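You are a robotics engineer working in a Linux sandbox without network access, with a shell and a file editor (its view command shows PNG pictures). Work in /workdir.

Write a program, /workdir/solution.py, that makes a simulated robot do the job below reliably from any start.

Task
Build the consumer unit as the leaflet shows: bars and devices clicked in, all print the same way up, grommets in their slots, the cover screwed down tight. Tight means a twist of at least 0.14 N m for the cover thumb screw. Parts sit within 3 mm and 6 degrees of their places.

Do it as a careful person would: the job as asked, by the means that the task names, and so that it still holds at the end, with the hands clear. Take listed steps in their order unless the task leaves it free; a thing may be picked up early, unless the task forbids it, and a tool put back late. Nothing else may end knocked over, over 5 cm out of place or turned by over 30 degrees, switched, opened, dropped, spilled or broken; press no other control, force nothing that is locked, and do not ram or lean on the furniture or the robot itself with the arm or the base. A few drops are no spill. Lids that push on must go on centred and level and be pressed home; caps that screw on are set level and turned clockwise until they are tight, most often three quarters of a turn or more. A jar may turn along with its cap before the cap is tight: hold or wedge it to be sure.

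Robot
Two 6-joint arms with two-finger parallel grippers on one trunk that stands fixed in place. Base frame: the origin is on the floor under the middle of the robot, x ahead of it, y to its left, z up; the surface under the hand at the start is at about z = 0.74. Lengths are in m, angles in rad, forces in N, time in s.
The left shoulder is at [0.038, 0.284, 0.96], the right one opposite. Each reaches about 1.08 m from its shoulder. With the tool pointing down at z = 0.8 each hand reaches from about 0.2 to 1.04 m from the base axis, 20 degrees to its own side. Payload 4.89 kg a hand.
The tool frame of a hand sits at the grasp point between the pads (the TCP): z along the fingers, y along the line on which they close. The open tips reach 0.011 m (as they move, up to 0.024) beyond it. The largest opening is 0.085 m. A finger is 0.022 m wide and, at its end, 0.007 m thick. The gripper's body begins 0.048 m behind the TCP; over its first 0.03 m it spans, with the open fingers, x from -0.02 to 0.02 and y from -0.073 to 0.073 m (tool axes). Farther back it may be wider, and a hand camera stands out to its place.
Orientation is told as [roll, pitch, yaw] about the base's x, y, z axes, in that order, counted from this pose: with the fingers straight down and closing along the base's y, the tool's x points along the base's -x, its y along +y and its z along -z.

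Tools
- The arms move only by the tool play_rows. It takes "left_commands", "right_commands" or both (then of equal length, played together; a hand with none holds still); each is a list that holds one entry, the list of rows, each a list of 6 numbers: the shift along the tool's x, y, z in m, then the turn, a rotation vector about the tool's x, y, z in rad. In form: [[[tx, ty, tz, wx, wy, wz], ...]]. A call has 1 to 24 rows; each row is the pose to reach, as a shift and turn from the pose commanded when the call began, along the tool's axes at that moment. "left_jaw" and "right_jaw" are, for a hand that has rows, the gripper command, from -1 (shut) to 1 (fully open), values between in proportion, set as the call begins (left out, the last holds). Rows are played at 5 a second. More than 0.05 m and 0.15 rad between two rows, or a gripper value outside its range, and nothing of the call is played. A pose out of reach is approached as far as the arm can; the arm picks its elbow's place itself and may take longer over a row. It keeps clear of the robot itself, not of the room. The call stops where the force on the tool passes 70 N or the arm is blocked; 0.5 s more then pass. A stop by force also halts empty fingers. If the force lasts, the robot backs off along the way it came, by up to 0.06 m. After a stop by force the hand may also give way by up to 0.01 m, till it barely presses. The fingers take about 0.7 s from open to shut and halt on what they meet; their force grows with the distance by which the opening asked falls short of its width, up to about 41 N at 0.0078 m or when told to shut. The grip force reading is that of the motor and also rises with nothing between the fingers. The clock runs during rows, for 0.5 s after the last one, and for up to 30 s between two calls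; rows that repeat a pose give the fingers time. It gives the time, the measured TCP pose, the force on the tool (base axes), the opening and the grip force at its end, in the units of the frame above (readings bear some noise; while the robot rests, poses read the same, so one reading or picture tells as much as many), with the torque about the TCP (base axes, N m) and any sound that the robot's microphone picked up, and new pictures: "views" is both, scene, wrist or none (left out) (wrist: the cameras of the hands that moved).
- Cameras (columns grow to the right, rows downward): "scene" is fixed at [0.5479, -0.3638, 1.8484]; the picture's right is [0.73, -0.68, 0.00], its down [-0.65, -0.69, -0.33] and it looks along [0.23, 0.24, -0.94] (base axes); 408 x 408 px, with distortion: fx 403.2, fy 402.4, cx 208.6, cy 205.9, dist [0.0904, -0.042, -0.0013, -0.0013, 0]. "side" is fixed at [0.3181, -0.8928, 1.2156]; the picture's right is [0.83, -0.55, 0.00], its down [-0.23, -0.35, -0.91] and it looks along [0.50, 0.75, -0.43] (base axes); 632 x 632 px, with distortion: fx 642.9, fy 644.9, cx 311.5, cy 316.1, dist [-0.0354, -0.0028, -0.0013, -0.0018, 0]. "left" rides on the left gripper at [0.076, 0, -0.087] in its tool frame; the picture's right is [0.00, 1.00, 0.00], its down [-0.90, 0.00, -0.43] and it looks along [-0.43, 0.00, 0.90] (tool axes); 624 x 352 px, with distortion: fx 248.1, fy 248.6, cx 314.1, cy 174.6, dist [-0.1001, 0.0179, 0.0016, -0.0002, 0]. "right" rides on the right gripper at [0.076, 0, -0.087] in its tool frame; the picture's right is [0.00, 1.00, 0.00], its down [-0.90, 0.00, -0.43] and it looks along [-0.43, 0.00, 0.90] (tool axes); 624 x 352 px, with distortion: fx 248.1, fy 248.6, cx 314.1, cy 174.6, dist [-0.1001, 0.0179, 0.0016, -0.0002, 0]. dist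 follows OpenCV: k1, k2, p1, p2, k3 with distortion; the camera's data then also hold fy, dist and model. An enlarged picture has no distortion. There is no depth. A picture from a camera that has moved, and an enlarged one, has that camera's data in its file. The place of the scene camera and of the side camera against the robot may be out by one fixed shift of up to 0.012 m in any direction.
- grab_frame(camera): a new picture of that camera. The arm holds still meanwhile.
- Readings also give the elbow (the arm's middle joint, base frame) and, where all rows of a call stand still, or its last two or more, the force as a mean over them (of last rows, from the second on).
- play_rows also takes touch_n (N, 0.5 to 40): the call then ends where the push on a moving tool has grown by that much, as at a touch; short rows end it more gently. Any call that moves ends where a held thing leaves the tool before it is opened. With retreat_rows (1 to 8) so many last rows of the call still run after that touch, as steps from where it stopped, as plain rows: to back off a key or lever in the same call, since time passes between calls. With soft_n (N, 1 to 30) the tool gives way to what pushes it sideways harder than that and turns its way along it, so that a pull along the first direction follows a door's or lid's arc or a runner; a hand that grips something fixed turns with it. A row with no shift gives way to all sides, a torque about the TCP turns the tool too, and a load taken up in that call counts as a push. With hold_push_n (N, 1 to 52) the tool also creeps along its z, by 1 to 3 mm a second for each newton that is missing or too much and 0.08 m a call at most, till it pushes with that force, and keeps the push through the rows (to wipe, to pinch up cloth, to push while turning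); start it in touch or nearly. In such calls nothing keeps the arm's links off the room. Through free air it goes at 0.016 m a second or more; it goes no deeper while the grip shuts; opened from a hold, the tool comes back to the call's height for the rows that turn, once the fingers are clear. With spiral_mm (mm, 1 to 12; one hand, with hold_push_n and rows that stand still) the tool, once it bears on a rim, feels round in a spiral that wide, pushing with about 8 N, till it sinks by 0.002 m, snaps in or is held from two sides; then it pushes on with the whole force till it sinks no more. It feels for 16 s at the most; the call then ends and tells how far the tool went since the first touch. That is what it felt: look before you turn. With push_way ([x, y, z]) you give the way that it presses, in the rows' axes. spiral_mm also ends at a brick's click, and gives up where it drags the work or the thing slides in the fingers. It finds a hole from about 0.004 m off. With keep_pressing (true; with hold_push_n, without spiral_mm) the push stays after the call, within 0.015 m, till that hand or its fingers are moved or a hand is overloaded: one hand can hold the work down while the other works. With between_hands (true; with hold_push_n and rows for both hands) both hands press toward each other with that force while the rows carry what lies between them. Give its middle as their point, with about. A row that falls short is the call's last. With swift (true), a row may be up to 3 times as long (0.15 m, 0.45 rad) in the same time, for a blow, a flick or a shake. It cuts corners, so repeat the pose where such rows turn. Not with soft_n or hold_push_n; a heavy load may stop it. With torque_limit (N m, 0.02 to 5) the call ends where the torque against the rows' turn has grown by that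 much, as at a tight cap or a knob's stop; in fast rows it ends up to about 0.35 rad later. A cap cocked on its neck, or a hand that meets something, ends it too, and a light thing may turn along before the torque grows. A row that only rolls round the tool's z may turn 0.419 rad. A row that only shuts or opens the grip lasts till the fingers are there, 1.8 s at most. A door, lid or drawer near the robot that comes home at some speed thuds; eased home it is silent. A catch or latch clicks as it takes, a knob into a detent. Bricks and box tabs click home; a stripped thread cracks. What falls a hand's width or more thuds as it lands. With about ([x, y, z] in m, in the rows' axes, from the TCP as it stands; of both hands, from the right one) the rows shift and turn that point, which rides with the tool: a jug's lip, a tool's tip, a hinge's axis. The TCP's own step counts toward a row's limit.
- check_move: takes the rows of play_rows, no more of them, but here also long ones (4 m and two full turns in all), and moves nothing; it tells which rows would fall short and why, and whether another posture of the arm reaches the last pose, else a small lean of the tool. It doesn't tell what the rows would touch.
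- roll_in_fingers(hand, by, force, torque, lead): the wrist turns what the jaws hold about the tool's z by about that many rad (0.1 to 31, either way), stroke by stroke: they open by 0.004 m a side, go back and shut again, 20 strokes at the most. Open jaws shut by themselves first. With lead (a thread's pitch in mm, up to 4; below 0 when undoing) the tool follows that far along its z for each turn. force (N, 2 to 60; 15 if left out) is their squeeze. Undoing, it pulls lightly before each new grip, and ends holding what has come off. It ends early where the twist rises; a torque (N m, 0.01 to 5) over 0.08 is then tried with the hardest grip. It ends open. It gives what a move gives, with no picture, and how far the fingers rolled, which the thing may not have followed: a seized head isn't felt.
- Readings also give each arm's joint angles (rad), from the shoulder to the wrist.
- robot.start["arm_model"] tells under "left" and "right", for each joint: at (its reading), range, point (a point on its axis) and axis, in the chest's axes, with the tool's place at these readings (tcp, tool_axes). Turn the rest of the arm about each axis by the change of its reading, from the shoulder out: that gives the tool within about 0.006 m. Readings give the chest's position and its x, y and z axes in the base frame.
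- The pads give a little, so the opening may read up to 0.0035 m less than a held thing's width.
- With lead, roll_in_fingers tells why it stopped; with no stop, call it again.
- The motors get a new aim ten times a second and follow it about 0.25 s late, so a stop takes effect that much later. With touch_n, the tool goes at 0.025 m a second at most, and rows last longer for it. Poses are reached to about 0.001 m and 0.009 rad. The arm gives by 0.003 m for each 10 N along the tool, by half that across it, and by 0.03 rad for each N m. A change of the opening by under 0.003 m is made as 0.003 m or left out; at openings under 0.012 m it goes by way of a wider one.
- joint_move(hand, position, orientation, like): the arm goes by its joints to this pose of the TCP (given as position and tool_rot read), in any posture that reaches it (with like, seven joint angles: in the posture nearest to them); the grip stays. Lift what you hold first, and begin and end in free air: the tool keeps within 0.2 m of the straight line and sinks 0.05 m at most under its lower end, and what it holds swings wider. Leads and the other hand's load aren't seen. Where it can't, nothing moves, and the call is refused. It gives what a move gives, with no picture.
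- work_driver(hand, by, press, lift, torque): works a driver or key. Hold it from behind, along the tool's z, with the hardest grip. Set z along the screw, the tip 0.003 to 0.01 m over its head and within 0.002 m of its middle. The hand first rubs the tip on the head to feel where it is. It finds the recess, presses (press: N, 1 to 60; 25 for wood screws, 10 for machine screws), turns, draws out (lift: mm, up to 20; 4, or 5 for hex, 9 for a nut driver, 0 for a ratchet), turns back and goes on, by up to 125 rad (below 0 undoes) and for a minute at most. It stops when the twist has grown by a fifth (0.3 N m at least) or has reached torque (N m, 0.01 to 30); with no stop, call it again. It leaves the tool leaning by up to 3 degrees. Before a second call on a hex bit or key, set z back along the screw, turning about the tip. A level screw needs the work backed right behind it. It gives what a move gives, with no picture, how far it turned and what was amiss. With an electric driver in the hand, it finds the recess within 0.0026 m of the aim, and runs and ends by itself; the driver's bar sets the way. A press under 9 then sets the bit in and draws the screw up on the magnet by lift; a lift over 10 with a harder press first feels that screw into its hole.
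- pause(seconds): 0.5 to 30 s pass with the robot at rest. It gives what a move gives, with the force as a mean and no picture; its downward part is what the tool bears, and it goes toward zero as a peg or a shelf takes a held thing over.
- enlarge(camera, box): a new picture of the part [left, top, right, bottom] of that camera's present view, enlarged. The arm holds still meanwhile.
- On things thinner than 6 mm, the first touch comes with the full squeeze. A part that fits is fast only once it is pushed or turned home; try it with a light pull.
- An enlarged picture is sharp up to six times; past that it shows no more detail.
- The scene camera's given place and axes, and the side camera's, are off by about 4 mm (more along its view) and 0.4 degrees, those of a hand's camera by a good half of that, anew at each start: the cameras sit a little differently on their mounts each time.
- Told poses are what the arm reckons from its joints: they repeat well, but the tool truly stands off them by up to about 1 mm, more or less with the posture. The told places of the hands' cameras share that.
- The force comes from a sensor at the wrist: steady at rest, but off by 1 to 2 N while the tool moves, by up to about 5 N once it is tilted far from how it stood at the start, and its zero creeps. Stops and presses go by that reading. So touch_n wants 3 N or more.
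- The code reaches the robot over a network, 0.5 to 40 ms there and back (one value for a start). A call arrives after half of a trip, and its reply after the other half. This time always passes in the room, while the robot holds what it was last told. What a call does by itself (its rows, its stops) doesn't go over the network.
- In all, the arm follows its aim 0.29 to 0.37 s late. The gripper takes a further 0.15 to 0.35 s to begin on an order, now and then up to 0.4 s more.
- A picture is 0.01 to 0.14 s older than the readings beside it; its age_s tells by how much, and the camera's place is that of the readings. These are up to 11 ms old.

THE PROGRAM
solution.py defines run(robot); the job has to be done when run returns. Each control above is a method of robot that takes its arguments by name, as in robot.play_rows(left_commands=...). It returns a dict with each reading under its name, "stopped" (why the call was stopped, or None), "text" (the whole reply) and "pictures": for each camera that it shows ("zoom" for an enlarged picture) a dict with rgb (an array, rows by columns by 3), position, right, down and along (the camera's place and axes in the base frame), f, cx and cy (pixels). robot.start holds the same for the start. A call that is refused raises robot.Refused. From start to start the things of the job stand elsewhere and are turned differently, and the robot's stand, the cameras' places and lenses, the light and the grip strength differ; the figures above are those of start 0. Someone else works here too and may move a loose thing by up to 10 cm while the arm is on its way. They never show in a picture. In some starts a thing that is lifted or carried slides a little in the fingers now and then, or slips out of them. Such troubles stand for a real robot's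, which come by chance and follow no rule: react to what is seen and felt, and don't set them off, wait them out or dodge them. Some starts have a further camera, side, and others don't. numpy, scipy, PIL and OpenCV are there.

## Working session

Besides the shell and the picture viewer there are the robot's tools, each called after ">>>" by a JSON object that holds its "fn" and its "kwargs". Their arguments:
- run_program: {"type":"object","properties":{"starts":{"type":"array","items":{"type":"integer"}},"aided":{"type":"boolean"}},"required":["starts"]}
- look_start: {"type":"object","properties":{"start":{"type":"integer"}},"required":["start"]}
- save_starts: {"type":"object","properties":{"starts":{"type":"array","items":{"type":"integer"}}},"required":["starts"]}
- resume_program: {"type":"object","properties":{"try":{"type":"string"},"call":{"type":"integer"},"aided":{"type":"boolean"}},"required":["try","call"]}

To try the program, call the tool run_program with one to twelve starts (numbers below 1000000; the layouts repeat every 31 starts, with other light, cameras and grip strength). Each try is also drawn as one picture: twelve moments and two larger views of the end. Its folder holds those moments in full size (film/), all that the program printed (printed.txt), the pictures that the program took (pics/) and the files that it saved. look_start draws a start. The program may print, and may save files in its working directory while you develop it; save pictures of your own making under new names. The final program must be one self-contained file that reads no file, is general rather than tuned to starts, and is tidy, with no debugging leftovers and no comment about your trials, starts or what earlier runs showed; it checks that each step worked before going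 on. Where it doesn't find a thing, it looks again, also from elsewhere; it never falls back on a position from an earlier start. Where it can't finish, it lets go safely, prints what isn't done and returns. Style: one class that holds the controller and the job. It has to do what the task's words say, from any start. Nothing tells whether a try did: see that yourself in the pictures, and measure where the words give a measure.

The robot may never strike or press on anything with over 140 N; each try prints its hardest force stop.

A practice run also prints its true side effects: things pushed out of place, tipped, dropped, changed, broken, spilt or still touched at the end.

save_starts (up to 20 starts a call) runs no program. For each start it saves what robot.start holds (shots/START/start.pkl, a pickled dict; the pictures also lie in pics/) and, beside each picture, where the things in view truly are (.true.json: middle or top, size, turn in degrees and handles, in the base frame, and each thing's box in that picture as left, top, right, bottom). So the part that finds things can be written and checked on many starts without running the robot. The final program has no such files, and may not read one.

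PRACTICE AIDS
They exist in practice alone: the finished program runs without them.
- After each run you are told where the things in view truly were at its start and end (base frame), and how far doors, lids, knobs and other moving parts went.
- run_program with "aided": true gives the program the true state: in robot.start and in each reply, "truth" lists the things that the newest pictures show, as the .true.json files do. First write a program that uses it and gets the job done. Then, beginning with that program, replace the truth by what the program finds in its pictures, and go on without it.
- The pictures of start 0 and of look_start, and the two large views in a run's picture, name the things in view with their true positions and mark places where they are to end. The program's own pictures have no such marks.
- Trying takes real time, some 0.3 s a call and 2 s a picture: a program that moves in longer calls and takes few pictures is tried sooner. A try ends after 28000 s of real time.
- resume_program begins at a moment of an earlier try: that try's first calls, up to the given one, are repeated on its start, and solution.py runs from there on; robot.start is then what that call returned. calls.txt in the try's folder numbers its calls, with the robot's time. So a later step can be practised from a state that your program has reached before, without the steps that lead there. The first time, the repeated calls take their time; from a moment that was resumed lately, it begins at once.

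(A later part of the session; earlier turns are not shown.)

>>> {"fn": "run_program", "kwargs": {"starts": [0,1,2,3]}}

```text
start 0: the program ran to its end; ended at 1017 s after 558 calls; force stops 0; side effects: cu screw1 is still touched; picture: runs/012_start0/film.png
truly, at the start (base frame, m): consumer unit case middle [0.846, -0.007, 0.767], turned -90.0 degrees; cable entry grommet middle [0.68, 0.428, 0.754], turned -22.0 degrees; cable entry grommet middle [0.671, 0.288, 0.754], turned 132.0 degrees; cable entry grommet middle [0.612, 0.06, 0.754], turned -50.0 degrees; consumer unit cover middle [0.841, 0.303, 0.751], turned -106.0 degrees; main isolator middle [1.0, -0.438, 0.758], turned -128.0 degrees; residual current device middle [0.64, -0.264, 0.758], turned 28.0 degrees; red plug-on breaker middle [0.949, -0.314, 0.777], turned -81.0 degrees; yellow plug-on breaker middle [0.822, -0.392, 0.777], turned -84.0 degrees; blue plug-on breaker middle [0.8, -0.225, 0.777], turned -90.0 degrees; blue plug-on breaker middle [0.763, -0.326, 0.777], turned -97.0 degrees; green plug-on breaker middle [0.927, -0.253, 0.777], turned -71.0 degrees; green plug-on breaker middle [0.791, -0.277, 0.777], turned -88.0 degrees; grey way blank middle [0.672, -0.123, 0.749], turned 4.0 degrees; grey way blank middle [0.763, -0.53, 0.749], turned 18.0 degrees; blue neutral bar middle [0.711, -0.421, 0.747], turned -179.0 degrees
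truly, at the end (base frame, m): consumer unit case middle [0.837, -0.015, 0.767], turned -90.0 degrees; cable entry grommet middle [0.748, 0.045, 0.78], turned -90.0 degrees; cable entry grommet middle [0.748, -0.015, 0.78], turned 90.0 degrees; cable entry grommet middle [0.748, -0.075, 0.78], turned -90.0 degrees; consumer unit cover middle [0.837, -0.015, 0.797], turned -90.0 degrees; main isolator middle [0.836, 0.075, 0.783], turned -89.0 degrees; residual current device middle [0.837, 0.039, 0.783], turned -90.0 degrees; red plug-on breaker middle [0.837, 0.012, 0.783], turned -90.0 degrees; yellow plug-on breaker middle [0.837, -0.006, 0.783], turned -90.0 degrees; blue plug-on breaker middle [0.837, -0.042, 0.783], turned -90.0 degrees; blue plug-on breaker middle [0.837, -0.024, 0.783], turned -90.0 degrees; green plug-on breaker middle [0.837, -0.078, 0.783], turned -90.0 degrees; green plug-on breaker middle [0.837, -0.06, 0.783], turned -90.0 degrees; grey way blank middle [0.837, -0.114, 0.779], turned -90.0 degrees; grey way blank middle [0.837, -0.096, 0.779], turned -90.0 degrees; blue neutral bar middle [0.899, 0.035, 0.775], turned 90.0 degrees
473 Looking again: the cover is not where it was.
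seated 16 real 1145

start 1: the program ran to its end; ended at 329 s after 198 calls; force stops 0; side effects: cu neutral is still touched; picture: runs/012_start1/film.png
truly, at the start (base frame, m): consumer unit case middle [0.85, 0.03, 0.767], turned -90.0 degrees; cable entry grommet middle [0.761, 0.217, 0.754], turned -100.0 degrees; cable entry grommet middle [0.733, 0.398, 0.754], turned -148.0 degrees; cable entry grommet middle [0.62, 0.344, 0.754], turned 51.0 degrees; consumer unit cover middle [0.914, 0.376, 0.751], turned -84.0 degrees; main isolator middle [1.014, -0.298, 0.758], turned 94.0 degrees; residual current device middle [0.639, -0.04, 0.758], turned 2.0 degrees; red plug-on breaker middle [0.923, -0.194, 0.777], turned -106.0 degrees; yellow plug-on breaker middle [0.721, -0.381, 0.777], turned -109.0 degrees; blue plug-on breaker middle [0.904, -0.141, 0.777], turned -95.0 degrees; blue plug-on breaker middle [0.789, -0.298, 0.777], turned -93.0 degrees; green plug-on breaker middle [0.913, -0.29, 0.777], turned -105.0 degrees; green plug-on breaker middle [0.8, -0.151, 0.777], turned -79.0 degrees; grey way blank middle [0.826, -0.453, 0.749], turned 73.0 degrees; grey way blank middle [0.646, -0.293, 0.749], turned -77.0 degrees; blue neutral bar middle [0.798, -0.21, 0.747], turned -166.0 degrees
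truly, at the end (base frame, m): consumer unit case middle [0.849, 0.03, 0.767], turned -90.0 degrees; cable entry grommet middle [0.761, 0.217, 0.754], turned -100.0 degrees; cable entry grommet middle [0.733, 0.398, 0.754], turned -148.0 degrees; cable entry grommet middle [0.62, 0.344, 0.754], turned 51.0 degrees; consumer unit cover middle [0.914, 0.376, 0.751], turned -84.0 degrees; main isolator middle [1.014, -0.298, 0.758], turned 94.0 degrees; residual current device middle [0.639, -0.04, 0.758], turned 2.0 degrees; red plug-on breaker middle [0.923, -0.194, 0.777], turned -106.0 degrees; yellow plug-on breaker middle [0.721, -0.381, 0.777], turned -109.0 degrees; blue plug-on breaker middle [0.904, -0.141, 0.777], turned -95.0 degrees; blue plug-on breaker middle [0.789, -0.298, 0.777], turned -93.0 degrees; green plug-on breaker middle [0.913, -0.29, 0.777], turned -105.0 degrees; green plug-on breaker middle [0.8, -0.151, 0.777], turned -79.0 degrees; grey way blank middle [0.826, -0.453, 0.749], turned 73.0 degrees; grey way blank middle [0.646, -0.293, 0.749], turned -77.0 degrees; blue neutral bar middle [0.904, 0.082, 0.841], turned 90.0 degrees
117 Looking again: the blue bar is not home in its seat.
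193 Looking again: the blue bar does not go into its seat.
ng of the above exception, another exception occurred:

Traceback (most recent call last):
  File "solution.py", line 1468, in run
    try: _EXP(a) if _EXP else a.build()
                              ~~~~~~~^^
  File "solution.py", line 1375, in build
    self.recover()
    ~~~~~~~~~~~~^^
  File "solution.py", line 1354, in recover
    self.set_down(self.held.start)
    ~~~~~~~~~~~~~^^^^^^^^^^^^^^^^^
  File "solution.py", line 1190, in set_down
    raise RuntimeError(f"something lies where the {part.name} was to be set down")
RuntimeError: something lies where the blue bar was to be set down

seated 0 real 401

start 2: the program ran to its end; ended at 1375 s after 791 calls; force stops 0; side effects: none; picture: runs/012_start2/film.png
truly, at the start (base frame, m): consumer unit case middle [0.889, 0.117, 0.767], turned -92.0 degrees; cable entry grommet middle [0.713, 0.47, 0.754], turned -71.0 degrees; cable entry grommet middle [0.703, 0.102, 0.754], turned 68.0 degrees; cable entry grommet middle [0.73, 0.561, 0.754], turned -116.0 degrees; consumer unit cover middle [0.919, 0.465, 0.751], turned -75.0 degrees; main isolator middle [1.076, -0.333, 0.758], turned 13.0 degrees; residual current device middle [0.709, -0.003, 0.758], turned -160.0 degrees; red plug-on breaker middle [0.92, -0.112, 0.777], turned -81.0 degrees; yellow plug-on breaker middle [0.832, -0.276, 0.777], turned -102.0 degrees; blue plug-on breaker middle [0.852, -0.045, 0.777], turned -91.0 degrees; blue plug-on breaker middle [0.824, -0.195, 0.777], turned -90.0 degrees; green plug-on breaker middle [0.924, -0.224, 0.777], turned -97.0 degrees; green plug-on breaker middle [0.82, -0.135, 0.777], turned -90.0 degrees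; grey way blank middle [0.71, -0.131, 0.749], turned 30.0 degrees; grey way blank middle [1.019, -0.229, 0.749], turned -32.0 degrees; blue neutral bar middle [0.731, -0.232, 0.747], turned -72.0 degrees
truly, at the end (base frame, m): consumer unit case middle [0.888, 0.117, 0.767], turned -92.0 degrees; cable entry grommet middle [0.802, 0.181, 0.78], turned -92.0 degrees; cable entry grommet middle [0.797, 0.061, 0.78], turned -92.0 degrees; cable entry grommet middle [0.8, 0.121, 0.78], turned -92.0 degrees; consumer unit cover middle [0.919, 0.465, 0.751], turned -75.0 degrees; main isolator middle [0.895, 0.184, 0.77], turned 110.0 degrees; residual current device middle [0.709, -0.003, 0.758], turned -160.0 degrees; red plug-on breaker middle [0.92, -0.112, 0.777], turned -81.0 degrees; yellow plug-on breaker middle [0.832, -0.276, 0.777], turned -102.0 degrees; blue plug-on breaker middle [0.852, -0.045, 0.777], turned -91.0 degrees; blue plug-on breaker middle [0.824, -0.195, 0.777], turned -90.0 degrees; green plug-on breaker middle [0.924, -0.224, 0.777], turned -97.0 degrees; green plug-on breaker middle [0.82, -0.135, 0.777], turned -90.0 degrees; grey way blank middle [0.71, -0.131, 0.749], turned 30.0 degrees; grey way blank middle [1.019, -0.229, 0.749], turned -32.0 degrees; blue neutral bar middle [0.952, 0.165, 0.775], turned 88.0 degrees
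115 Looking again: the right arm did not get through: stopped in row 11 (right hand): the held thing left the tool
148 Looking again: there is no way to take the green bar.
227 Looking again: the green bar slipped out of the fingers.
378 Looking again: the grommet slipped out of the fingers.
462 Looking again: the left arm did not get through: stopped in row 7 (left hand): the held thing left the tool; t
493 Looking again: the isolator is not found.
526 Looking again: the isolator is not found.
558 Looking again: the isolator is not found.
590 Looking again: the isolator is not found.
623 Looking again: the isolator is not found.
655 Looking again: the isolator is not found.
687 Looking again: the isolator is not found.
721 Looking again: the isolator is not found.
753 Looking again: the isolator is not found.
787 Looking again: the isolator is not found.
789 Not done: the isolator and all that follows it.
seated 5 real 1478

start 3: the program ran to its end; ended at 1121 s after 640 calls; force stops 0; side effects: cu screw1 is still touched; picture: runs/012_start3/film.png
truly, at the start (base frame, m): consumer unit case middle [0.853, 0.14, 0.767], turned -93.0 degrees; cable entry grommet middle [0.694, 0.399, 0.754], turned 58.0 degrees; cable entry grommet middle [0.724, 0.25, 0.754], turned -14.0 degrees; cable entry grommet middle [0.632, 0.142, 0.754], turned 38.0 degrees; consumer unit cover middle [0.879, 0.456, 0.751], turned 10.0 degrees; main isolator middle [0.96, -0.325, 0.758], turned -7.0 degrees; residual current device middle [0.799, -0.352, 0.758], turned 152.0 degrees; red plug-on breaker middle [0.99, -0.159, 0.777], turned -110.0 degrees; yellow plug-on breaker middle [0.652, -0.208, 0.777], turned -74.0 degrees; blue plug-on breaker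 middle [0.798, -0.058, 0.777], turned -81.0 degrees; blue plug-on breaker middle [0.779, -0.233, 0.777], turned -99.0 degrees; green plug-on breaker middle [0.793, -0.179, 0.777], turned -83.0 degrees; green plug-on breaker middle [0.772, -0.127, 0.777], turned -87.0 degrees; grey way blank middle [0.94, -0.068, 0.773], turned -115.0 degrees; grey way blank middle [0.667, 0.006, 0.749], turned -167.0 degrees; blue neutral bar middle [0.624, -0.086, 0.747], turned 88.0 degrees
truly, at the end (base frame, m): consumer unit case middle [0.814, 0.17, 0.767], turned -94.0 degrees; cable entry grommet middle [0.73, 0.236, 0.78], turned -94.0 degrees; cable entry grommet middle [0.721, 0.116, 0.78], turned -94.0 degrees; cable entry grommet middle [0.726, 0.176, 0.78], turned -94.0 degrees; consumer unit cover middle [0.815, 0.17, 0.797], turned -94.0 degrees; main isolator middle [0.82, 0.259, 0.783], turned -93.0 degrees; residual current device middle [0.818, 0.223, 0.783], turned -94.0 degrees; red plug-on breaker middle [0.816, 0.197, 0.783], turned -94.0 degrees; yellow plug-on breaker middle [0.815, 0.179, 0.783], turned -94.0 degrees; blue plug-on breaker middle [0.814, 0.161, 0.783], turned -94.0 degrees; blue plug-on breaker middle [0.812, 0.143, 0.783], turned -94.0 degrees; green plug-on breaker middle [0.81, 0.107, 0.783], turned -94.0 degrees; green plug-on breaker middle [0.811, 0.125, 0.783], turned -94.0 degrees; grey way blank middle [0.809, 0.089, 0.779], turned -94.0 degrees; grey way blank middle [0.808, 0.071, 0.779], turned -94.0 degrees; blue neutral bar middle [0.879, 0.215, 0.775], turned -94.0 degrees
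98 Looking again: the blue bar is not home in its seat.
546 Looking again: the fingers met something on their way to the case.
seated 16 real 1248
```

```bash
cd /workdir && cut -c1-190 runs/012_start0/log.txt
```

```text
  30   40.6 survey 112 s; missing [] ['[-0.4 0.1 -0.7][-0.1 0.1 0.1]', '[0.8 -0.6 4.6][-0.1 -0.3 0.1]'] case ['[845.2 -7.9 740.0][-0.0 -0.0 -89.6]']
  30   40.6 == blue bar [-50.0 60.0 22.0] real 112
  30   40.6 move blue bar right w 56 tilt -30 > 60 cost 11.7  from [711.2 -433.7 747.0] tip [0.0 0.9 13.5]
  33   78.3  confirm #14 blue bar True 0.86 [0.1 0.0 -0.1][0.0 0.0 0.0]
  36   83.4  confirm #15 blue bar True 0.59 [-0.1 -0.0 0.0][0.0 0.1 0.0]
  39   88.3  grasp True width 0.0561 F [0.2, 0.8, 1.8] err [0.0 0.6 0.5][-0.4 -0.2 -0.0]
  43   97.3  held #16 0.6 [-0.0 0.9 -1.0][-0.4 0.2 0.4]
  46  104.5  feel calls 1 off [-0.2 0.3 0.4] F [-0.6, 0.3, 1.9]
  48  108.0 == blue bar [-50.0 60.0 22.0] real 164
  48  108.0 move blue bar left w 56 tilt 15 > 15 cost 2.7 final from [612.0 -84.0 740.0] tip [0.0 -3.3 12.0]
  51  117.5  confirm #17 blue bar True 0.7 [-0.1 0.5 -0.0][-0.0 -0.0 0.4]
  54  122.3  confirm #18 blue bar True 0.78 [-0.3 -0.0 -0.0][-0.0 -0.0 -0.1]
  57  127.4  grasp True width 0.0561 F [1.4, 0.0, 0.0] err [-0.2 0.3 -0.8][-0.1 0.0 0.0]
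  61  139.0  held #19 0.82 [-0.2 -0.7 -1.1][-0.7 0.0 0.0]
  61  139.0  holder #19 0.89 443 [-0.2 0.1 -0.0][-0.0 0.0 -0.0]
  64  144.5  held #20 0.75 [-0.1 0.2 -0.2][-0.0 -0.0 0.0]
  64  144.5  holder #20 0.83 411 [-0.0 0.2 -0.1][-0.1 0.0 -0.0]
  65  145.7  feel calls 1 off [-0.1 -0.7 -0.6] F [0.1, 0.1, 0.2]
  67  148.9  feel calls 2 off [0.6 0.5 5.9] F [0.2, -0.4, -0.2]
  68  150.5   ! play_rows snap 
  68  150.5  push 20 [0.2 -0.1 -3.3] F [-4.8, 1.9, 19.6] w 0.0561
  69  152.2  push 2 [0.0 0.0 0.0] F [-0.8, -0.1, 2.5] w 0.0561
  72  155.7  holder #21 0.86 415 [0.2 -1.0 -0.3][-0.0 0.0 0.2]
  72  155.7  misfit [0.1 -2.0 0.4][0.6 0.8 0.1] snapped True
  72  155.7 == green bar [40.0 60.0 22.0] real 218
  72  155.7 move green bar right w 56 tilt 0 > 0 cost 20.3  from [877.0 -464.0 747.0] tip [0.0 3.0 13.0]
  76  169.7  confirm #22 green bar True 0.86 [-0.7 -0.0 0.9][0.0 0.0 0.0]
  79  174.6  confirm #23 green bar True 0.88 [0.5 -0.0 -0.3][0.0 0.1 -0.0]
  82  179.8  grasp True width 0.0561 F [0.7, 0.3, -0.1] err [-0.1 -0.4 -0.2][0.2 -0.0 -0.1]
  85  186.2  held #24 0.88 [-0.3 0.7 0.2][-1.9 0.1 0.1]
  88  193.7  feel calls 1 off [0.4 -0.3 1.4] F [-0.2, 0.4, 2.6]
  90  197.2 == green bar [40.0 60.0 22.0] real 258
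  90  197.2 move green bar right w 56 tilt -30 > 60 cost 11.5  from [678.1 -372.9 747.0] tip [0.0 0.9 13.5]
  93  204.2  confirm #25 green bar True 0.82 [0.0 0.0 -1.0][-0.0 -0.3 -0.0]
  96  209.2  confirm #26 green bar True 0.69 [0.3 0.0 0.0][-0.0 -0.0 -0.0]
  99  214.2  grasp True width 0.0561 F [0.3, -0.4, -0.3] err [0.1 -0.4 -0.2][0.2 0.1 -0.2]
 102  221.3  held #27 0.71 [-0.3 0.8 -1.6][0.1 -0.1 -0.3]
 105  228.6  feel calls 1 off [-0.9 0.4 0.3] F [0.6, -0.8, 0.3]
 107  232.1 == green bar [40.0 60.0 22.0] real 289
 107  232.1 move green bar right w 56 tilt 15 > 15 cost 2.7 final from [666.0 -375.0 740.0] tip [0.0 -3.3 12.0]
 109  234.2  confirm #28 green bar True 0.65 [-0.1 0.2 -0.0][-0.0 0.0 0.4]
 112  239.0  confirm #29 green bar True 0.58 [-0.1 0.1 -0.0][-0.0 -0.0 0.0]
 115  244.4  grasp True width 0.0561 F [0.5, -0.2, -0.2] err [-0.3 -0.2 0.0][0.3 -0.1 -0.2]
 119  256.4  held #30 0.82 [-0.4 -0.4 -0.6][-1.1 0.0 -0.1]
 119  256.4  holder #30 0.88 468 [0.2 -0.3 -0.3][0.0 -0.0 0.1]
 122  261.9  held #31 0.74 [-0.1 0.1 -0.4][-0.5 0.0 -0.1]
 122  261.9  holder #31 0.83 421 [0.2 0.1 -0.4][-0.1 -0.0 -0.0]
 123  263.1  feel calls 1 off [-0.3 -0.3 0.4] F [0.4, -0.3, -0.2]
 125  266.4  feel calls 2 off [0.8 0.2 6.5] F [1.5, 0.7, 0.3]
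 126  268.1   ! play_rows snap 
 126  268.1  push 20 [0.0 -0.2 -3.9] F [-3.9, -4.5, 19.0] w 0.0561
 127  269.7  push 2 [0.0 0.0 0.1] F [0.1, -2.9, 2.1] w 0.0561
 130  273.2  holder #32 0.87 438 [-0.2 -0.5 -0.4][0.1 0.0 -0.0]
 130  273.2  misfit [-0.2 -2.0 0.6][1.3 0.1 0.0] snapped True
 130  273.2 == grommet [-60.0 -88.5 26.0] real 334
 130  273.2 move grommet left w 12 tilt 0 > 0 cost 2.0 final from [679.0 427.9 740.0] tip [0.0 0.0 11.0]
 134  283.0  confirm #33 grommet True 0.79 [0.3 0.4 -0.0][0.0 -0.0 0.9]
 137  287.8  confirm #34 grommet True 0.81 [0.1 -0.2 -0.0][0.0 -0.0 -0.2]
 140  292.3  grasp True width 0.0124 F [-0.2, -0.1, 0.6] err [-0.3 -0.1 -0.2][0.2 -0.0 -0.2]
 143  297.0  held #35 0.72 [-0.2 0.1 -0.2][-0.1 -0.1 -0.0]
 143  297.0  holder #35 0.88 520 [-1.2 0.8 -0.1][0.0 -0.0 -0.1]
 146  301.8  held #36 0.73 [0.2 0.1 -0.0][-0.0 0.2 -0.0]
 146  301.8  holder #36 0.82 320 [0.5 -0.1 0.2][0.0 0.0 -0.0]
 147  303.0  feel calls 1 off [-0.1 -0.3 0.2] F [0.3, -0.2, 0.3]
 149  308.9  feel calls 2 off [0.5 -0.2 2.8] F [0.0, -0.2, 1.4]
 150  310.5  push 10 [0.1 -0.1 0.0] F [-1.9, 1.2, 9.2] w 0.0124
 151  312.1  push 2 [0.1 0.0 0.0] F [-0.4, -0.1, 3.3] w 0.0124
 154  315.6  holder #37 0.84 388 [0.2 -0.1 0.1][-0.0 -0.0 -0.0]
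 154  315.6  misfit [0.1 0.2 0.9][-1.6 -0.3 -0.8] snapped False
 154  315.6 == grommet [0.0 -88.5 26.0] real 376
 154  315.6 move grommet left w 12 tilt 0 > 0 cost 2.1 final from [670.4 287.6 740.0] tip [0.0 0.0 11.0]
 156  318.3  confirm #38 grommet True 0.8 [0.3 0.5 -0.0][0.0 -0.0 0.8]
 159  323.1  confirm #39 grommet True 0.81 [-0.2 0.1 -0.0][0.0 0.0 -0.2]
 162  327.8  grasp True width 0.0124 F [0.0, 0.2, 0.2] err [0.2 -0.5 0.3][0.3 0.0 0.1]
 165  333.0  held #40 0.77 [0.5 0.1 0.1][0.0 0.1 -0.0]
 165  333.0  holder #40 0.71 435 [-1.6 -0.3 2.9][-0.1 0.1 -0.0]
 168  338.6  held #41 0.74 [0.1 -0.1 -0.1][0.0 -0.1 0.0]
 168  338.6  holder #41 0.86 306 [1.1 0.5 0.1][0.0 -0.0 0.1]
 169  340.0  feel calls 1 off [0.2 0.8 0.3] F [0.4, -0.2, 0.0]
 171  346.2  feel calls 2 off [-0.0 -0.4 2.5] F [-0.4, -0.1, 0.9]
 172  347.9  push 10 [0.2 -0.2 -0.1] F [-2.0, 0.8, 9.9] w 0.0124
 173  349.5  push 2 [0.0 0.1 0.0] F [-0.6, -0.4, 2.8] w 0.0124
 176  353.0  holder #42 0.87 358 [0.1 -0.0 -0.1][-0.0 -0.0 0.0]
 176  353.0  misfit [0.6 0.3 0.1][0.2 -0.2 -0.9] snapped False
 176  353.0 == grommet [60.0 -88.5 26.0] real 415
 176  353.0 move grommet right w 12 tilt 0 > 0 cost 2.0 final from [611.8 59.2 740.0] tip [0.0 0.0 11.0]
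 179  361.9  confirm #43 grommet True 0.81 [1.3 -0.1 -0.0][0.0 -0.0 0.6]
 182  366.7  confirm #44 grommet True 0.83 [-0.3 0.6 -0.0][0.0 0.0 -0.1]
 185  371.4  grasp True width 0.0124 F [0.7, 0.2, 0.1] err [0.7 0.2 0.4][-0.1 -0.0 0.1]
 188  375.4  held #45 0.76 [0.7 -0.0 -0.1][0.0 0.0 -0.0]
 188  375.4  holder #45 0.83 356 [0.5 -0.5 -0.5][-0.0 -0.0 0.1]
 191  380.1  held #46 0.76 [0.3 0.1 -0.2][-0.0 0.1 -0.1]
 191  380.1  holder #46 0.82 284 [0.5 0.4 -0.4][-0.0 -0.0 -0.1]
 192  381.3  feel calls 1 off [-0.3 -0.1 -0.2] F [0.5, 0.0, -0.1]
 194  386.9  feel calls 2 off [-0.0 -0.1 2.5] F [0.4, 0.2, 0.0]
 195  388.6  push 10 [0.1 0.1 0.0] F [-2.2, -0.8, 9.7] w 0.0124
 196  390.2  push 2 [0.1 0.0 0.0] F [0.1, 0.0, 2.3] w 0.0124
 199  393.7  holder #47 0.86 298 [-0.1 -0.2 -0.8][-0.1 0.0 0.0]
 199  393.7  misfit [-0.1 0.0 0.2][1.2 -0.4 0.7] snapped False
 199  393.7 == isolator [-90.0 0.0 6.0] real 454
 199  393.7 move isolator right w 46 tilt 0 > 0 cost 9.3  from [976.9 -467.3 757.8] tip [-5.0 -37.0 23.0]
 201  398.5  confirm #48 isolator True 0.79 0.76 [-0.0 1.0 -0.2][-0.3 0.0 0.0]
 204  402.9  confirm #49 isolator True 0.75 0.73 [-0.0 -0.4 0.0][0.0 -0.0 0.0]
 207  408.7  grasp True width 0.0459 F [0.9, 0.4, 0.2] err [0.2 0.5 0.0][0.1 0.1 -0.2]
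 210  415.4  held #50 0.86 0.86 [-0.4 0.3 0.1][-0.4 -0.0 0.2]
 214  424.1  feel calls 2 off [0.4 0.1 1.2] F [0.6, 0.7, -2.3]
 216  427.6 == isolator [-90.0 0.0 6.0] real 488
 216  427.6 move isolator right w 45 tilt 60 > -30 cost 4.2 final from [715.6 -401.4 757.7] tip [-4.0 0.0 55.3]
 219  436.7  confirm #51 isolator True 0.77 0.7 [-0.0 -1.5 0.9][0.1 0.0 -0.0]
 222  440.8  confirm #52 isolator True 0.78 0.67 [-0.0 0.2 0.1][-0.0 0.0 0.0]
 225  446.9  grasp True width 0.0453 F [0.0, -1.5, 0.0] err [-1.0 -0.3 -0.5][-0.4 0.1 0.3]
 229  456.5  held #53 0.61 0.41 [0.4 -0.0 -2.7][0.3 0.2 0.1]
 229  456.5  holder #53 0.89 252 [-0.6 0.6 -0.5][-0.0 -0.0 -0.1]
 232  462.0  held #54 0.69 0.51 [-0.4 -0.2 -0.1][0.2 -0.1 0.1]
 232  462.0  holder #54 0.53 229 [0.8 1.2 0.7][0.1 -0.0 0.4]
 233  463.4  feel calls 1 off [-0.0 0.4 0.1] F [0.9, -0.7, -3.7]
 235  466.8  feel calls 2 off [-0.3 0.6 3.4] F [0.6, -0.4, -0.3]
 236  468.4  push 20 [0.0 -0.2 -0.2] F [-3.0, -1.5, 17.9] w 0.0453
 237  470.0  push 30 [0.2 -0.3 -0.3] F [-5.0, -1.9, 28.2] w 0.0453
 238  471.7   ! play_rows snap 
 238  471.7  push 38 [-0.8 1.0 -1.4] F [-11.5, -1.7, 36.3] w 0.0453
 239  473.3  push 2 [0.0 0.0 0.1] F [-2.0, -1.6, 0.1] w 0.045
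 242  477.9  holder #55 0.86 198 [-0.6 -1.2 -0.6][-0.0 -0.0 -0.4]
 242  477.9  misfit [-0.2 -0.2 -0.1][0.0 0.2 0.5] snapped True
 242  477.9 == RCD [-54.0 0.0 6.0] real 545
 242  477.9 move RCD right w 45 tilt 60 > -30 cost 4.6 final from [672.6 -247.5 757.8] tip [-0.3 0.0 56.6]
 245  486.5  confirm #56 RCD True 0.86 0.79 [-0.0 -0.1 1.0][0.1 0.0 0.0]
 248  490.8  confirm #57 RCD True 0.84 0.75 [-0.0 -0.2 0.2][-0.0 0.0 0.0]
 251  496.5  grasp True width 0.045 F [0.9, -0.9, -0.4] err [-0.2 -0.4 -0.3][-0.5 -0.1 0.1]
 255  506.1  held #58 0.81 0.62 [0.2 -0.1 -1.8][0.3 -0.2 0.0]
 255  506.1  holder #58 0.83 243 [-0.4 0.3 -0.5][0.0 0.0 0.1]
 258  511.7  held #59 0.83 0.66 [-0.2 0.0 -0.3][0.1 0.0 -0.1]
 258  511.7  holder #59 0.52 212 [1.2 0.9 0.6][0.1 -0.0 -0.2]
 259  513.1  feel calls 1 off [-0.5 0.1 -0.6] F [0.8, -0.6, -3.1]
 261  516.5  feel calls 2 off [-0.5 0.6 3.2] F [0.8, -0.2, -2.9]
 262  518.1  push 20 [0.2 -0.3 -0.4] F [-3.8, -1.2, 18.8] w 0.045
 263  519.8   ! play_rows snap 
 263  519.8  push 30 [-0.5 0.5 -1.2] F [-8.3, -1.2, 26.4] w 0.045
 264  521.4  push 2 [0.0 0.0 0.0] F [-2.0, 0.4, -1.3] w 0.045
 267  524.9  holder #60 0.84 224 [-0.5 -0.8 -0.7][0.0 -0.0 0.1]
 267  524.9  misfit [-0.1 -0.1 0.3][0.0 -0.0 -0.0] snapped True
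 267  524.9 == red breaker [-27.0 0.0 6.0] real 599
 267  524.9 move red breaker right w 45 tilt 0 > 0 cost 3.3 final from [948.7 -314.4 740.0] tip [6.0 0.0 48.0]
 269  528.9  confirm #61 red breaker True 0.7 0.53 [-0.2 -0.0 -0.0][-0.0 -0.0 0.3]
 272  533.4  confirm #62 red breaker True 0.8 0.65 [0.1 -0.0 -0.0][0.0 -0.0 0.0]
 275  538.9  grasp True width 0.045 F [0.4, 0.3, 0.1] err [0.0 -0.1 -0.8][0.1 0.1 0.3]
 278  543.3  held #63 0.45 0.23 [-0.4 -0.4 -1.1][0.1 0.2 0.1]
 278  543.3  holder #63 0.89 260 [-0.5 -0.0 -0.9][0.0 -0.0 -0.0]
 281  548.9  held #64 0.88 0.68 [0.1 -0.1 0.2][-0.0 0.0 0.1]
 281  548.9  holder #64 0.85 180 [-0.3 -0.3 -0.3][0.0 -0.0 0.0]
 282  550.6  feel calls 1 off [-0.1 -0.3 -0.1] F [0.8, 0.2, -1.5]
 284  554.1  feel calls 2 off [0.2 -0.0 4.2] F [0.9, 0.5, -0.1]
 285  555.7   ! play_rows snap 
 285  555.7  push 20 [-0.4 0.0 -1.1] F [-2.1, -1.9, 18.8] w 0.045
 286  557.4  push 2 [0.0 0.0 0.0] F [1.3, 0.1, 0.0] w 0.045
 289  560.6  holder #65 0.83 209 [0.2 0.2 -0.6][0.1 -0.0 -0.0]
 289  560.6  misfit [-0.1 0.0 0.2][0.0 0.1 0.0] snapped True
 289  560.6 == yellow breaker [-9.0 0.0 6.0] real 638
 289  560.6 move yellow breaker right w 45 tilt 0 > 0 cost 2.8 final from [821.8 -392.7 740.0] tip [6.0 0.0 48.0]
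 291  564.9  confirm #66 yellow breaker True 0.77 0.61 [-0.6 -0.3 -0.0][0.0 -0.0 -0.0]
 294  569.4  confirm #67 yellow breaker True 0.77 0.6 [0.1 0.2 -0.0][0.0 -0.0 0.1]
 297  574.9  grasp True width 0.045 F [0.2, -0.3, -0.7] err [0.4 0.4 0.6][-0.1 0.3 0.1]
 300  579.6  held #68 0.6 0.38 [0.1 -0.2 0.0][0.1 -0.0 -0.1]
 300  579.6  holder #68 0.86 258 [0.4 0.3 -0.5][0.0 -0.0 -0.0]
 303  585.3  held #69 0.79 0.61 [-0.5 0.1 -0.2][0.1 -0.0 0.1]
 303  585.3  holder #69 0.82 185 [-0.5 -0.2 -0.5][-0.0 -0.1 0.2]
 304  586.9  feel calls 1 off [-0.6 0.4 -0.8] F [0.9, -0.6, -1.1]
 306  590.3  feel calls 2 off [0.2 0.1 3.9] F [0.6, 0.2, -0.2]
 307  591.9   ! play_rows snap 
 307  591.9  push 20 [-0.2 0.2 -1.4] F [-3.5, -1.6, 18.7] w 0.045
 308  593.6  push 2 [0.0 0.0 0.0] F [0.2, 0.2, 0.2] w 0.045
 311  597.1  holder #70 0.83 215 [-0.1 -0.0 -0.6][0.1 -0.0 -0.2]
 311  597.1  misfit [0.0 0.0 0.0][-0.0 -0.1 0.3] snapped True
 311  597.1 == blue breaker [9.0 0.0 6.0] real 681
 311  597.1 move blue breaker right w 45 tilt 0 > 0 cost 2.7 final from [762.8 -326.7 740.0] tip [6.0 0.0 48.0]
 313  601.1  confirm #71 blue breaker True 0.86 0.71 [-0.6 0.1 -0.0][0.0 0.0 0.0]
 316  605.6  confirm #72 blue breaker True 0.88 0.72 [0.0 -0.4 0.0][0.0 -0.0 0.0]
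 319  611.1  grasp True width 0.045 F [0.9, 0.2, 1.3] err [0.2 0.5 -1.0][0.1 0.2 -0.2]
 322  615.4  held #73 0.87 0.68 [-0.2 -0.2 -1.4][0.0 0.3 -0.1]
 322  615.4  holder #73 0.85 283 [0.5 0.3 -0.9][0.0 -0.1 0.0]
 325  621.2  held #74 0.88 0.69 [-0.1 -0.4 0.3][-0.0 -0.1 -0.0]
 325  621.2  holder #74 0.84 188 [-0.4 -0.5 -0.2][0.1 -0.0 -0.0]
 326  622.8  feel calls 1 off [-0.5 -0.3 0.1] F [0.9, -0.2, -1.6]
 328  626.4  feel calls 2 off [0.1 0.1 4.4] F [0.7, 0.6, 0.3]
 329  628.1  push 20 [0.4 0.2 -0.6] F [-2.3, -1.5, 18.8] w 0.045
 330  629.7   ! play_rows snap 
 330  629.7  push 30 [-0.5 -0.3 -1.0] F [-6.2, -3.7, 28.1] w 0.045
 331  631.4  push 2 [0.0 0.0 0.0] F [-0.4, -0.6, 0.1] w 0.045
 334  634.9  holder #75 0.81 221 [-0.2 0.4 -0.4][0.1 -0.0 -0.0]
 334  634.9  misfit [0.0 0.0 0.4][0.0 -0.1 0.1] snapped True
 334  634.9 == blue breaker [27.0 0.0 6.0] real 725
 334  634.9 move blue breaker right w 45 tilt 0 > 0 cost 2.7 final from [799.2 -226.2 740.0] tip [6.0 0.0 48.0]
 337  641.7  confirm #76 blue breaker True 0.87 0.7 [0.4 -0.0 0.0][-0.0 0.0 -0.1]
 340  646.2  confirm #77 blue breaker True 0.87 0.69 [0.2 0.2 -0.0][-0.0 0.0 0.1]
 343  651.9  grasp True width 0.045 F [1.1, -0.1, -0.2] err [-0.5 -0.1 0.0][-0.0 -0.4 -0.3]
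 346  655.6  held #78 0.85 0.68 [-0.8 0.2 -0.6][-0.1 0.6 -0.2]
 346  655.6  holder #78 0.78 142 [1.4 -0.5 -0.7][-0.0 -0.0 0.0]
 349  661.4  held #79 0.83 0.53 [0.2 -0.2 0.2][0.0 -0.7 -0.1]
 349  661.4  holder #79 0.57 68 [-0.2 0.5 -0.3][0.0 -0.0 0.0]
 350  663.0  feel calls 1 off [-0.7 -0.3 0.5] F [0.7, 0.5, -1.5]
 352  666.4  feel calls 2 off [-0.2 -0.5 3.9] F [0.8, -0.9, 0.5]
 353  668.0  push 20 [0.4 -0.1 -0.3] F [-3.1, -2.8, 19.3] w 0.045
 354  669.7   ! play_rows snap 
 354  669.7  push 30 [-0.2 0.5 -0.8] F [-5.2, -3.2, 27.6] w 0.045
 355  671.3  push 2 [0.0 0.0 0.0] F [1.8, 0.1, 0.4] w 0.045
 358  675.0  holder #80 0.74 215 [0.2 -0.4 -0.7][-0.1 -0.0 -0.0]
 358  675.0  misfit [-0.3 -0.2 1.9][-0.4 -0.5 -0.1] snapped True
 358  675.0 == green breaker [45.0 0.0 6.0] real 772
 358  675.0 move green breaker right w 45 tilt 0 > 0 cost 2.6 final from [790.5 -278.2 740.0] tip [6.0 0.0 48.0]
 360  678.8  confirm #81 green breaker True 0.85 0.67 [0.5 0.1 -0.0][-0.0 0.0 -0.0]
 363  683.2  confirm #82 green breaker True 0.84 0.66 [0.1 0.1 -0.0][-0.0 0.0 0.0]
 366  688.7  grasp True width 0.0453 F [0.8, 0.0, -0.5] err [0.1 -0.3 0.1][-0.0 -0.2 -0.5]
 369  692.7  held #83 0.84 0.65 [-0.1 0.2 -0.4][-0.1 0.4 -0.2]
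 369  692.7  holder #83 0.74 135 [0.4 0.2 -0.5][-0.0 -0.0 -0.0]
 372  698.5  held #84 0.74 0.44 [0.3 -0.1 0.5][-0.0 -0.5 -0.1]
 372  698.5  holder #84 0.7 47 [-0.6 0.2 -0.1][-0.0 -0.1 0.1]
 373  699.9  feel calls 1 off [0.8 -0.4 0.2] F [0.8, 0.4, -1.0]
 375  703.4  feel calls 2 off [0.0 -0.1 3.9] F [1.1, 0.0, 1.1]
 376  705.0   ! play_rows snap 
 376  705.0  push 20 [0.2 -0.1 -1.0] F [-3.4, -1.9, 17.8] w 0.0453
 377  706.6  push 2 [-0.1 0.0 0.0] F [0.8, 0.3, -0.1] w 0.0453
 380  710.1  holder #85 0.77 178 [0.1 -0.3 -0.7][-0.1 -0.1 -0.0]
 380  710.1  misfit [-0.2 -0.1 1.6][-0.3 -0.5 -0.1] snapped True
 380  710.1 == green breaker [63.0 0.0 6.0] real 814
 380  710.1 move green breaker right w 45 tilt 0 > 0 cost 2.8 final from [926.3 -253.6 740.0] tip [6.0 0.0 48.0]
 382  713.4  confirm #86 green breaker True 0.83 0.65 [0.7 0.3 -0.0][0.0 0.0 0.0]
 385  717.9  confirm #87 green breaker True 0.85 0.66 [0.2 0.0 -0.0][-0.0 0.0 0.0]
 388  723.4  grasp True width 0.045 F [0.5, -0.2, 0.8] err [0.2 0.5 -0.4][-0.2 -0.2 -0.0]
 391  728.0  held #88 0.84 0.64 [-0.2 -0.0 -0.7][-0.2 0.5 -0.1]
 391  728.0  holder #88 0.71 137 [-0.2 -0.1 -0.4][-0.0 0.0 -0.0]
 394  733.7  held #89 0.72 0.42 [0.4 -0.1 -0.1][-0.1 -0.8 0.0]
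 394  733.7  holder #89 0.82 53 [-0.0 0.3 -0.4][-0.0 -0.0 0.0]
 395  735.2  feel calls 1 off [-0.1 0.4 0.0] F [1.4, -0.7, -1.5]
 397  738.6  feel calls 2 off [-0.3 -0.3 4.0] F [0.7, -0.1, -0.3]
 398  740.2  push 20 [0.3 -0.1 -0.3] F [-3.4, -1.9, 19.1] w 0.045
 399  741.9   ! play_rows snap 
 399  741.9  push 30 [0.0 0.3 -0.9] F [-4.4, -2.1, 28.4] w 0.045
 400  743.5  push 2 [0.0 0.0 0.1] F [2.0, 0.1, 0.4] w 0.045
 403  747.0  holder #90 0.77 183 [0.1 -0.1 -0.8][-0.1 -0.0 0.0]
 403  747.0  misfit [-0.2 -0.2 1.6][-0.4 -0.4 -0.0] snapped True
 403  747.0 == blank [81.0 0.0 6.0] real 857
 403  747.0 move blank right w 45 tilt 60 > -30 cost 5.8 final from [794.6 -520.3 748.8] tip [-4.5 0.0 49.2]
 405  752.2  confirm #91 blank True 0.92 [-0.0 0.6 1.0][0.1 0.0 0.0]
 408  757.0  confirm #92 blank True 0.83 [-0.0 -0.6 0.3][0.1 0.0 0.0]
 411  762.1  grasp True width 0.045 F [0.5, -1.1, -0.8] err [0.5 0.1 -0.7][0.2 0.1 -0.3]
 415  772.0  held #93 0.6 [0.7 0.3 -2.2][0.1 -0.2 -0.0]
 415  772.0  holder #93 0.79 287 [-1.0 0.1 -0.6][0.0 -0.0 -0.1]
 418  777.8  held #94 0.62 [0.3 0.1 0.2][0.1 -0.3 -0.1]
 418  777.8  holder #94 0.86 256 [-0.2 -0.3 -0.5][-0.0 -0.1 0.1]
 419  779.5  feel calls 1 off [0.6 0.2 -0.0] F [1.0, -1.0, -1.1]
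 421  782.9  feel calls 2 off [0.3 -0.0 4.6] F [1.1, -0.4, 0.2]
 422  784.5   ! play_rows snap 
 422  784.5  push 20 [-0.2 -0.5 -1.6] F [-4.2, -1.7, 17.9] w 0.045
 423  786.1  push 2 [-0.1 0.1 0.1] F [1.1, -0.8, 1.3] w 0.045
 426  789.6  holder #95 0.83 321 [0.0 0.5 -0.7][0.1 -0.0 -0.1]
 426  789.6  misfit [1.2 0.3 1.6][0.4 -3.8 2.3] snapped True
 429  796.3  feel calls 2 off [0.7 -0.3 18.0] F [0.8, -1.1, -0.4]
 430  797.9  push 2 [0.1 -0.1 0.0] F [0.5, -0.9, 1.8] w 0.0
 432  799.5  holder #96 0.78 259 [0.3 -0.2 -0.4][0.1 -0.0 -0.0]
 432  799.5  misfit [0.9 0.1 1.6][0.3 -3.5 0.4] snapped True
 432  799.5 == blank [99.0 0.0 6.0] real 914
 432  799.5 move blank right w 45 tilt -45 > 45 cost 6.4 final from [704.2 -121.7 748.8] tip [-3.7 0.0 51.7]
 434  803.6  confirm #97 blank True 0.85 [0.0 -0.1 0.1][0.1 -0.0 0.0]
 437  808.4  confirm #98 blank True 0.8 [0.0 -0.0 0.1][0.2 0.0 -0.0]
 440  813.3  grasp True width 0.045 F [1.2, -0.5, -0.3] err [0.0 0.5 0.3][0.2 -0.2 -0.3]
 443  819.5  held #99 0.62 [-0.7 -0.1 -1.5][0.1 -0.1 -0.1]
 443  819.5  holder #99 0.8 94 [0.9 -0.1 -0.9][0.0 -0.0 0.0]
 446  825.1  held #100 0.62 [-0.1 0.2 -0.3][-0.0 -0.1 -0.0]
 446  825.1  holder #100 0.76 80 [0.4 0.3 -1.1][0.0 0.0 -0.1]
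 447  826.5  feel calls 1 off [-0.5 -0.2 0.0] F [1.0, -0.8, -1.4]
 449  830.0  feel calls 2 off [0.0 0.1 3.8] F [1.8, -0.7, -0.3]
 450  831.7  push 20 [0.5 -0.8 -0.6] F [-3.4, -1.7, 20.1] w 0.045
 451  833.3   ! play_rows snap 
 451  833.3  push 30 [-0.3 0.8 -1.0] F [-6.4, -0.6, 30.7] w 0.0453
 452  835.0  push 2 [0.0 0.2 0.1] F [0.8, -1.2, 3.1] w 0.045
 455  838.7  holder #101 0.8 86 [-0.2 -0.5 -1.0][-0.0 -0.0 0.2]
 455  838.7  misfit [-0.1 -0.0 -0.0][0.1 0.0 0.1] snapped True
 455  838.7 move case right w 3 tilt 0 > 0 cost 0  from [845.1 -8.9 740.0] tip [112.0 -88.5 40.0]
 457  842.1  confirm #102 case True 0.63 0.47 [-0.4 -0.7 -0.0][-0.0 0.0 0.1]
 460  847.2  confirm #103 case True 0.65 0.49 [-0.6 0.6 -0.0][-0.0 0.0 -0.0]
 463  851.5  grasp True width 0.0028 F [2.0, -0.7, -0.3] err [-0.1 -0.1 -0.4][-0.2 -0.2 0.1]
 467  857.5  holder #104 0.87 225 [0.1 -0.5 -0.5][-0.1 0.0 -0.3]
 467  857.5 == cover [0.0 0.0 46.0] real 977
 467  857.5 move cover left w 53 tilt 0 > 0 cost 2.9 final from [840.1 302.7 740.0] tip [0.0 0.0 12.0]
 470  865.6  confirm #105 cover True 0.86 0.73 [-0.8 0.0 0.0][-0.0 -0.0 0.0]
 473  870.6  confirm #106 cover False 0.18 0.25 [0.0 0.0 0.0][0.0 0.0 0.0]
 473  870.6 PRINT Looking again: the cover is not where it was.
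 505  911.8  confirm #107 cover False 0.15 0.18 [0.0 0.0 0.0][0.0 0.0 0.0]
 505  911.8 survey 35 s; missing [] ['[-0.4 0.1 -0.7][-0.1 0.1 0.1]', '[0.8 -0.6 4.6][-0.1 -0.3 0.1]'] case ['[836.4 -15.5 740.0][-0.0 -0.0 -89.9]']
 505  911.8 == cover [0.0 0.0 46.0] real 1026
 505  911.8 move cover left w 53 tilt 0 > 0 cost 3.0 final from [867.4 361.5 740.0] tip [0.0 0.0 12.0]
 508  923.0  confirm #121 cover True 0.87 0.74 [-0.3 -0.8 0.0][-0.0 0.0 0.0]
 511  928.1  confirm #122 cover True 0.86 0.72 [-0.4 0.6 0.0][-0.0 -0.0 -0.0]
 514  933.2  grasp True width 0.0536 F [-0.3, 0.3, 0.7] err [-0.5 -0.3 -0.1][0.0 0.0 -0.3]
 517  937.9  held #123 0.87 0.72 [-0.0 -0.8 0.5][0.0 -0.0 -0.3]
 517  937.9  holder #123 0.85 42 [-0.0 -0.1 0.6][0.1 -0.0 -0.0]
 520  942.8  held #124 0.88 0.74 [0.1 0.5 -0.3][0.0 -0.1 0.0]
 520  942.8  holder #124 0.6 10 [-0.3 0.0 -0.1][0.0 0.0 0.0]
 521  944.5  feel calls 1 off [0.1 -0.6 0.0] F [-0.6, 0.7, -0.1]
 524  952.0  feel calls 3 off [-0.0 0.3 3.2] F [-0.2, 0.1, 1.8]
 525  953.7  push 10 [0.2 0.0 0.0] F [-0.8, 1.0, 10.6] w 0.0536
 526  955.3  push 2 [0.2 0.0 -0.1] F [-0.8, 0.6, -0.4] w 0.0536
 529  958.8  holder #125 0 0 [0.3 0.0 0.3][0.1 0.0 -0.0]
 529  958.8  misfit [0.5 0.3 0.2][-0.0 -0.1 0.0] snapped False
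 529  958.8 == screw [-112.0 -64.0 68.0] real 1087
 529  958.8 move screw left w 20 tilt -30 > 60 cost 16.8  from [633.7 162.1 750.0] tip [-1.7 0.0 5.0]
 532  967.3  confirm #126 screw True 0.67 [0.0 -0.0 -0.4][0.7 0.0 -0.0]
 535  972.2  confirm #127 screw True 0.59 [0.0 0.5 -0.8][0.8 0.0 0.0]
 538  976.8  grasp True width 0.0201 F [2.2, 0.9, 0.0] err [-0.3 -0.7 0.0][-0.1 0.1 -0.2]
 542  986.6  held #128 0.72 [-0.1 0.5 -0.4][-0.0 0.1 -0.0]
 542  986.6  holder #128 0.92 75 [-0.2 0.8 -0.4][-0.0 0.0 -0.2]
 545  991.9  held #129 0.69 [-0.5 -0.1 -0.3][0.0 0.1 0.0]
 545  991.9  holder #129 0.88 97 [0.0 -0.6 -0.2][-0.0 0.0 0.1]
 546  993.1  feel calls 1 off [0.2 0.4 -0.3] F [4.2, 0.2, 1.6]
 547  996.4  feel calls 1 off [-0.3 -0.0 0.1] F [4.2, 0.5, 1.3]
 549  999.9 == screw [-112.0 -64.0 68.0] real 1128
 549  999.9 move screw left w 20 tilt 0 > 0 cost 6.9 final from [679.7 129.6 758.0] tip [0.0 0.0 2.5]
 551 1005.9  confirm #130 screw True 0.62 [-0.0 -0.4 -0.0][-0.0 -0.0 -0.6]
 554 1010.9  confirm #131 screw True 0.62 [0.4 0.2 -0.0][0.0 -0.0 0.3]
 557 1015.2  grasp True width 0.0201 F [-0.8, 0.3, 0.8] err [0.5 -0.8 -0.1][0.0 -0.0 -0.1]
```

View /workdir/runs/012_start0/film.png

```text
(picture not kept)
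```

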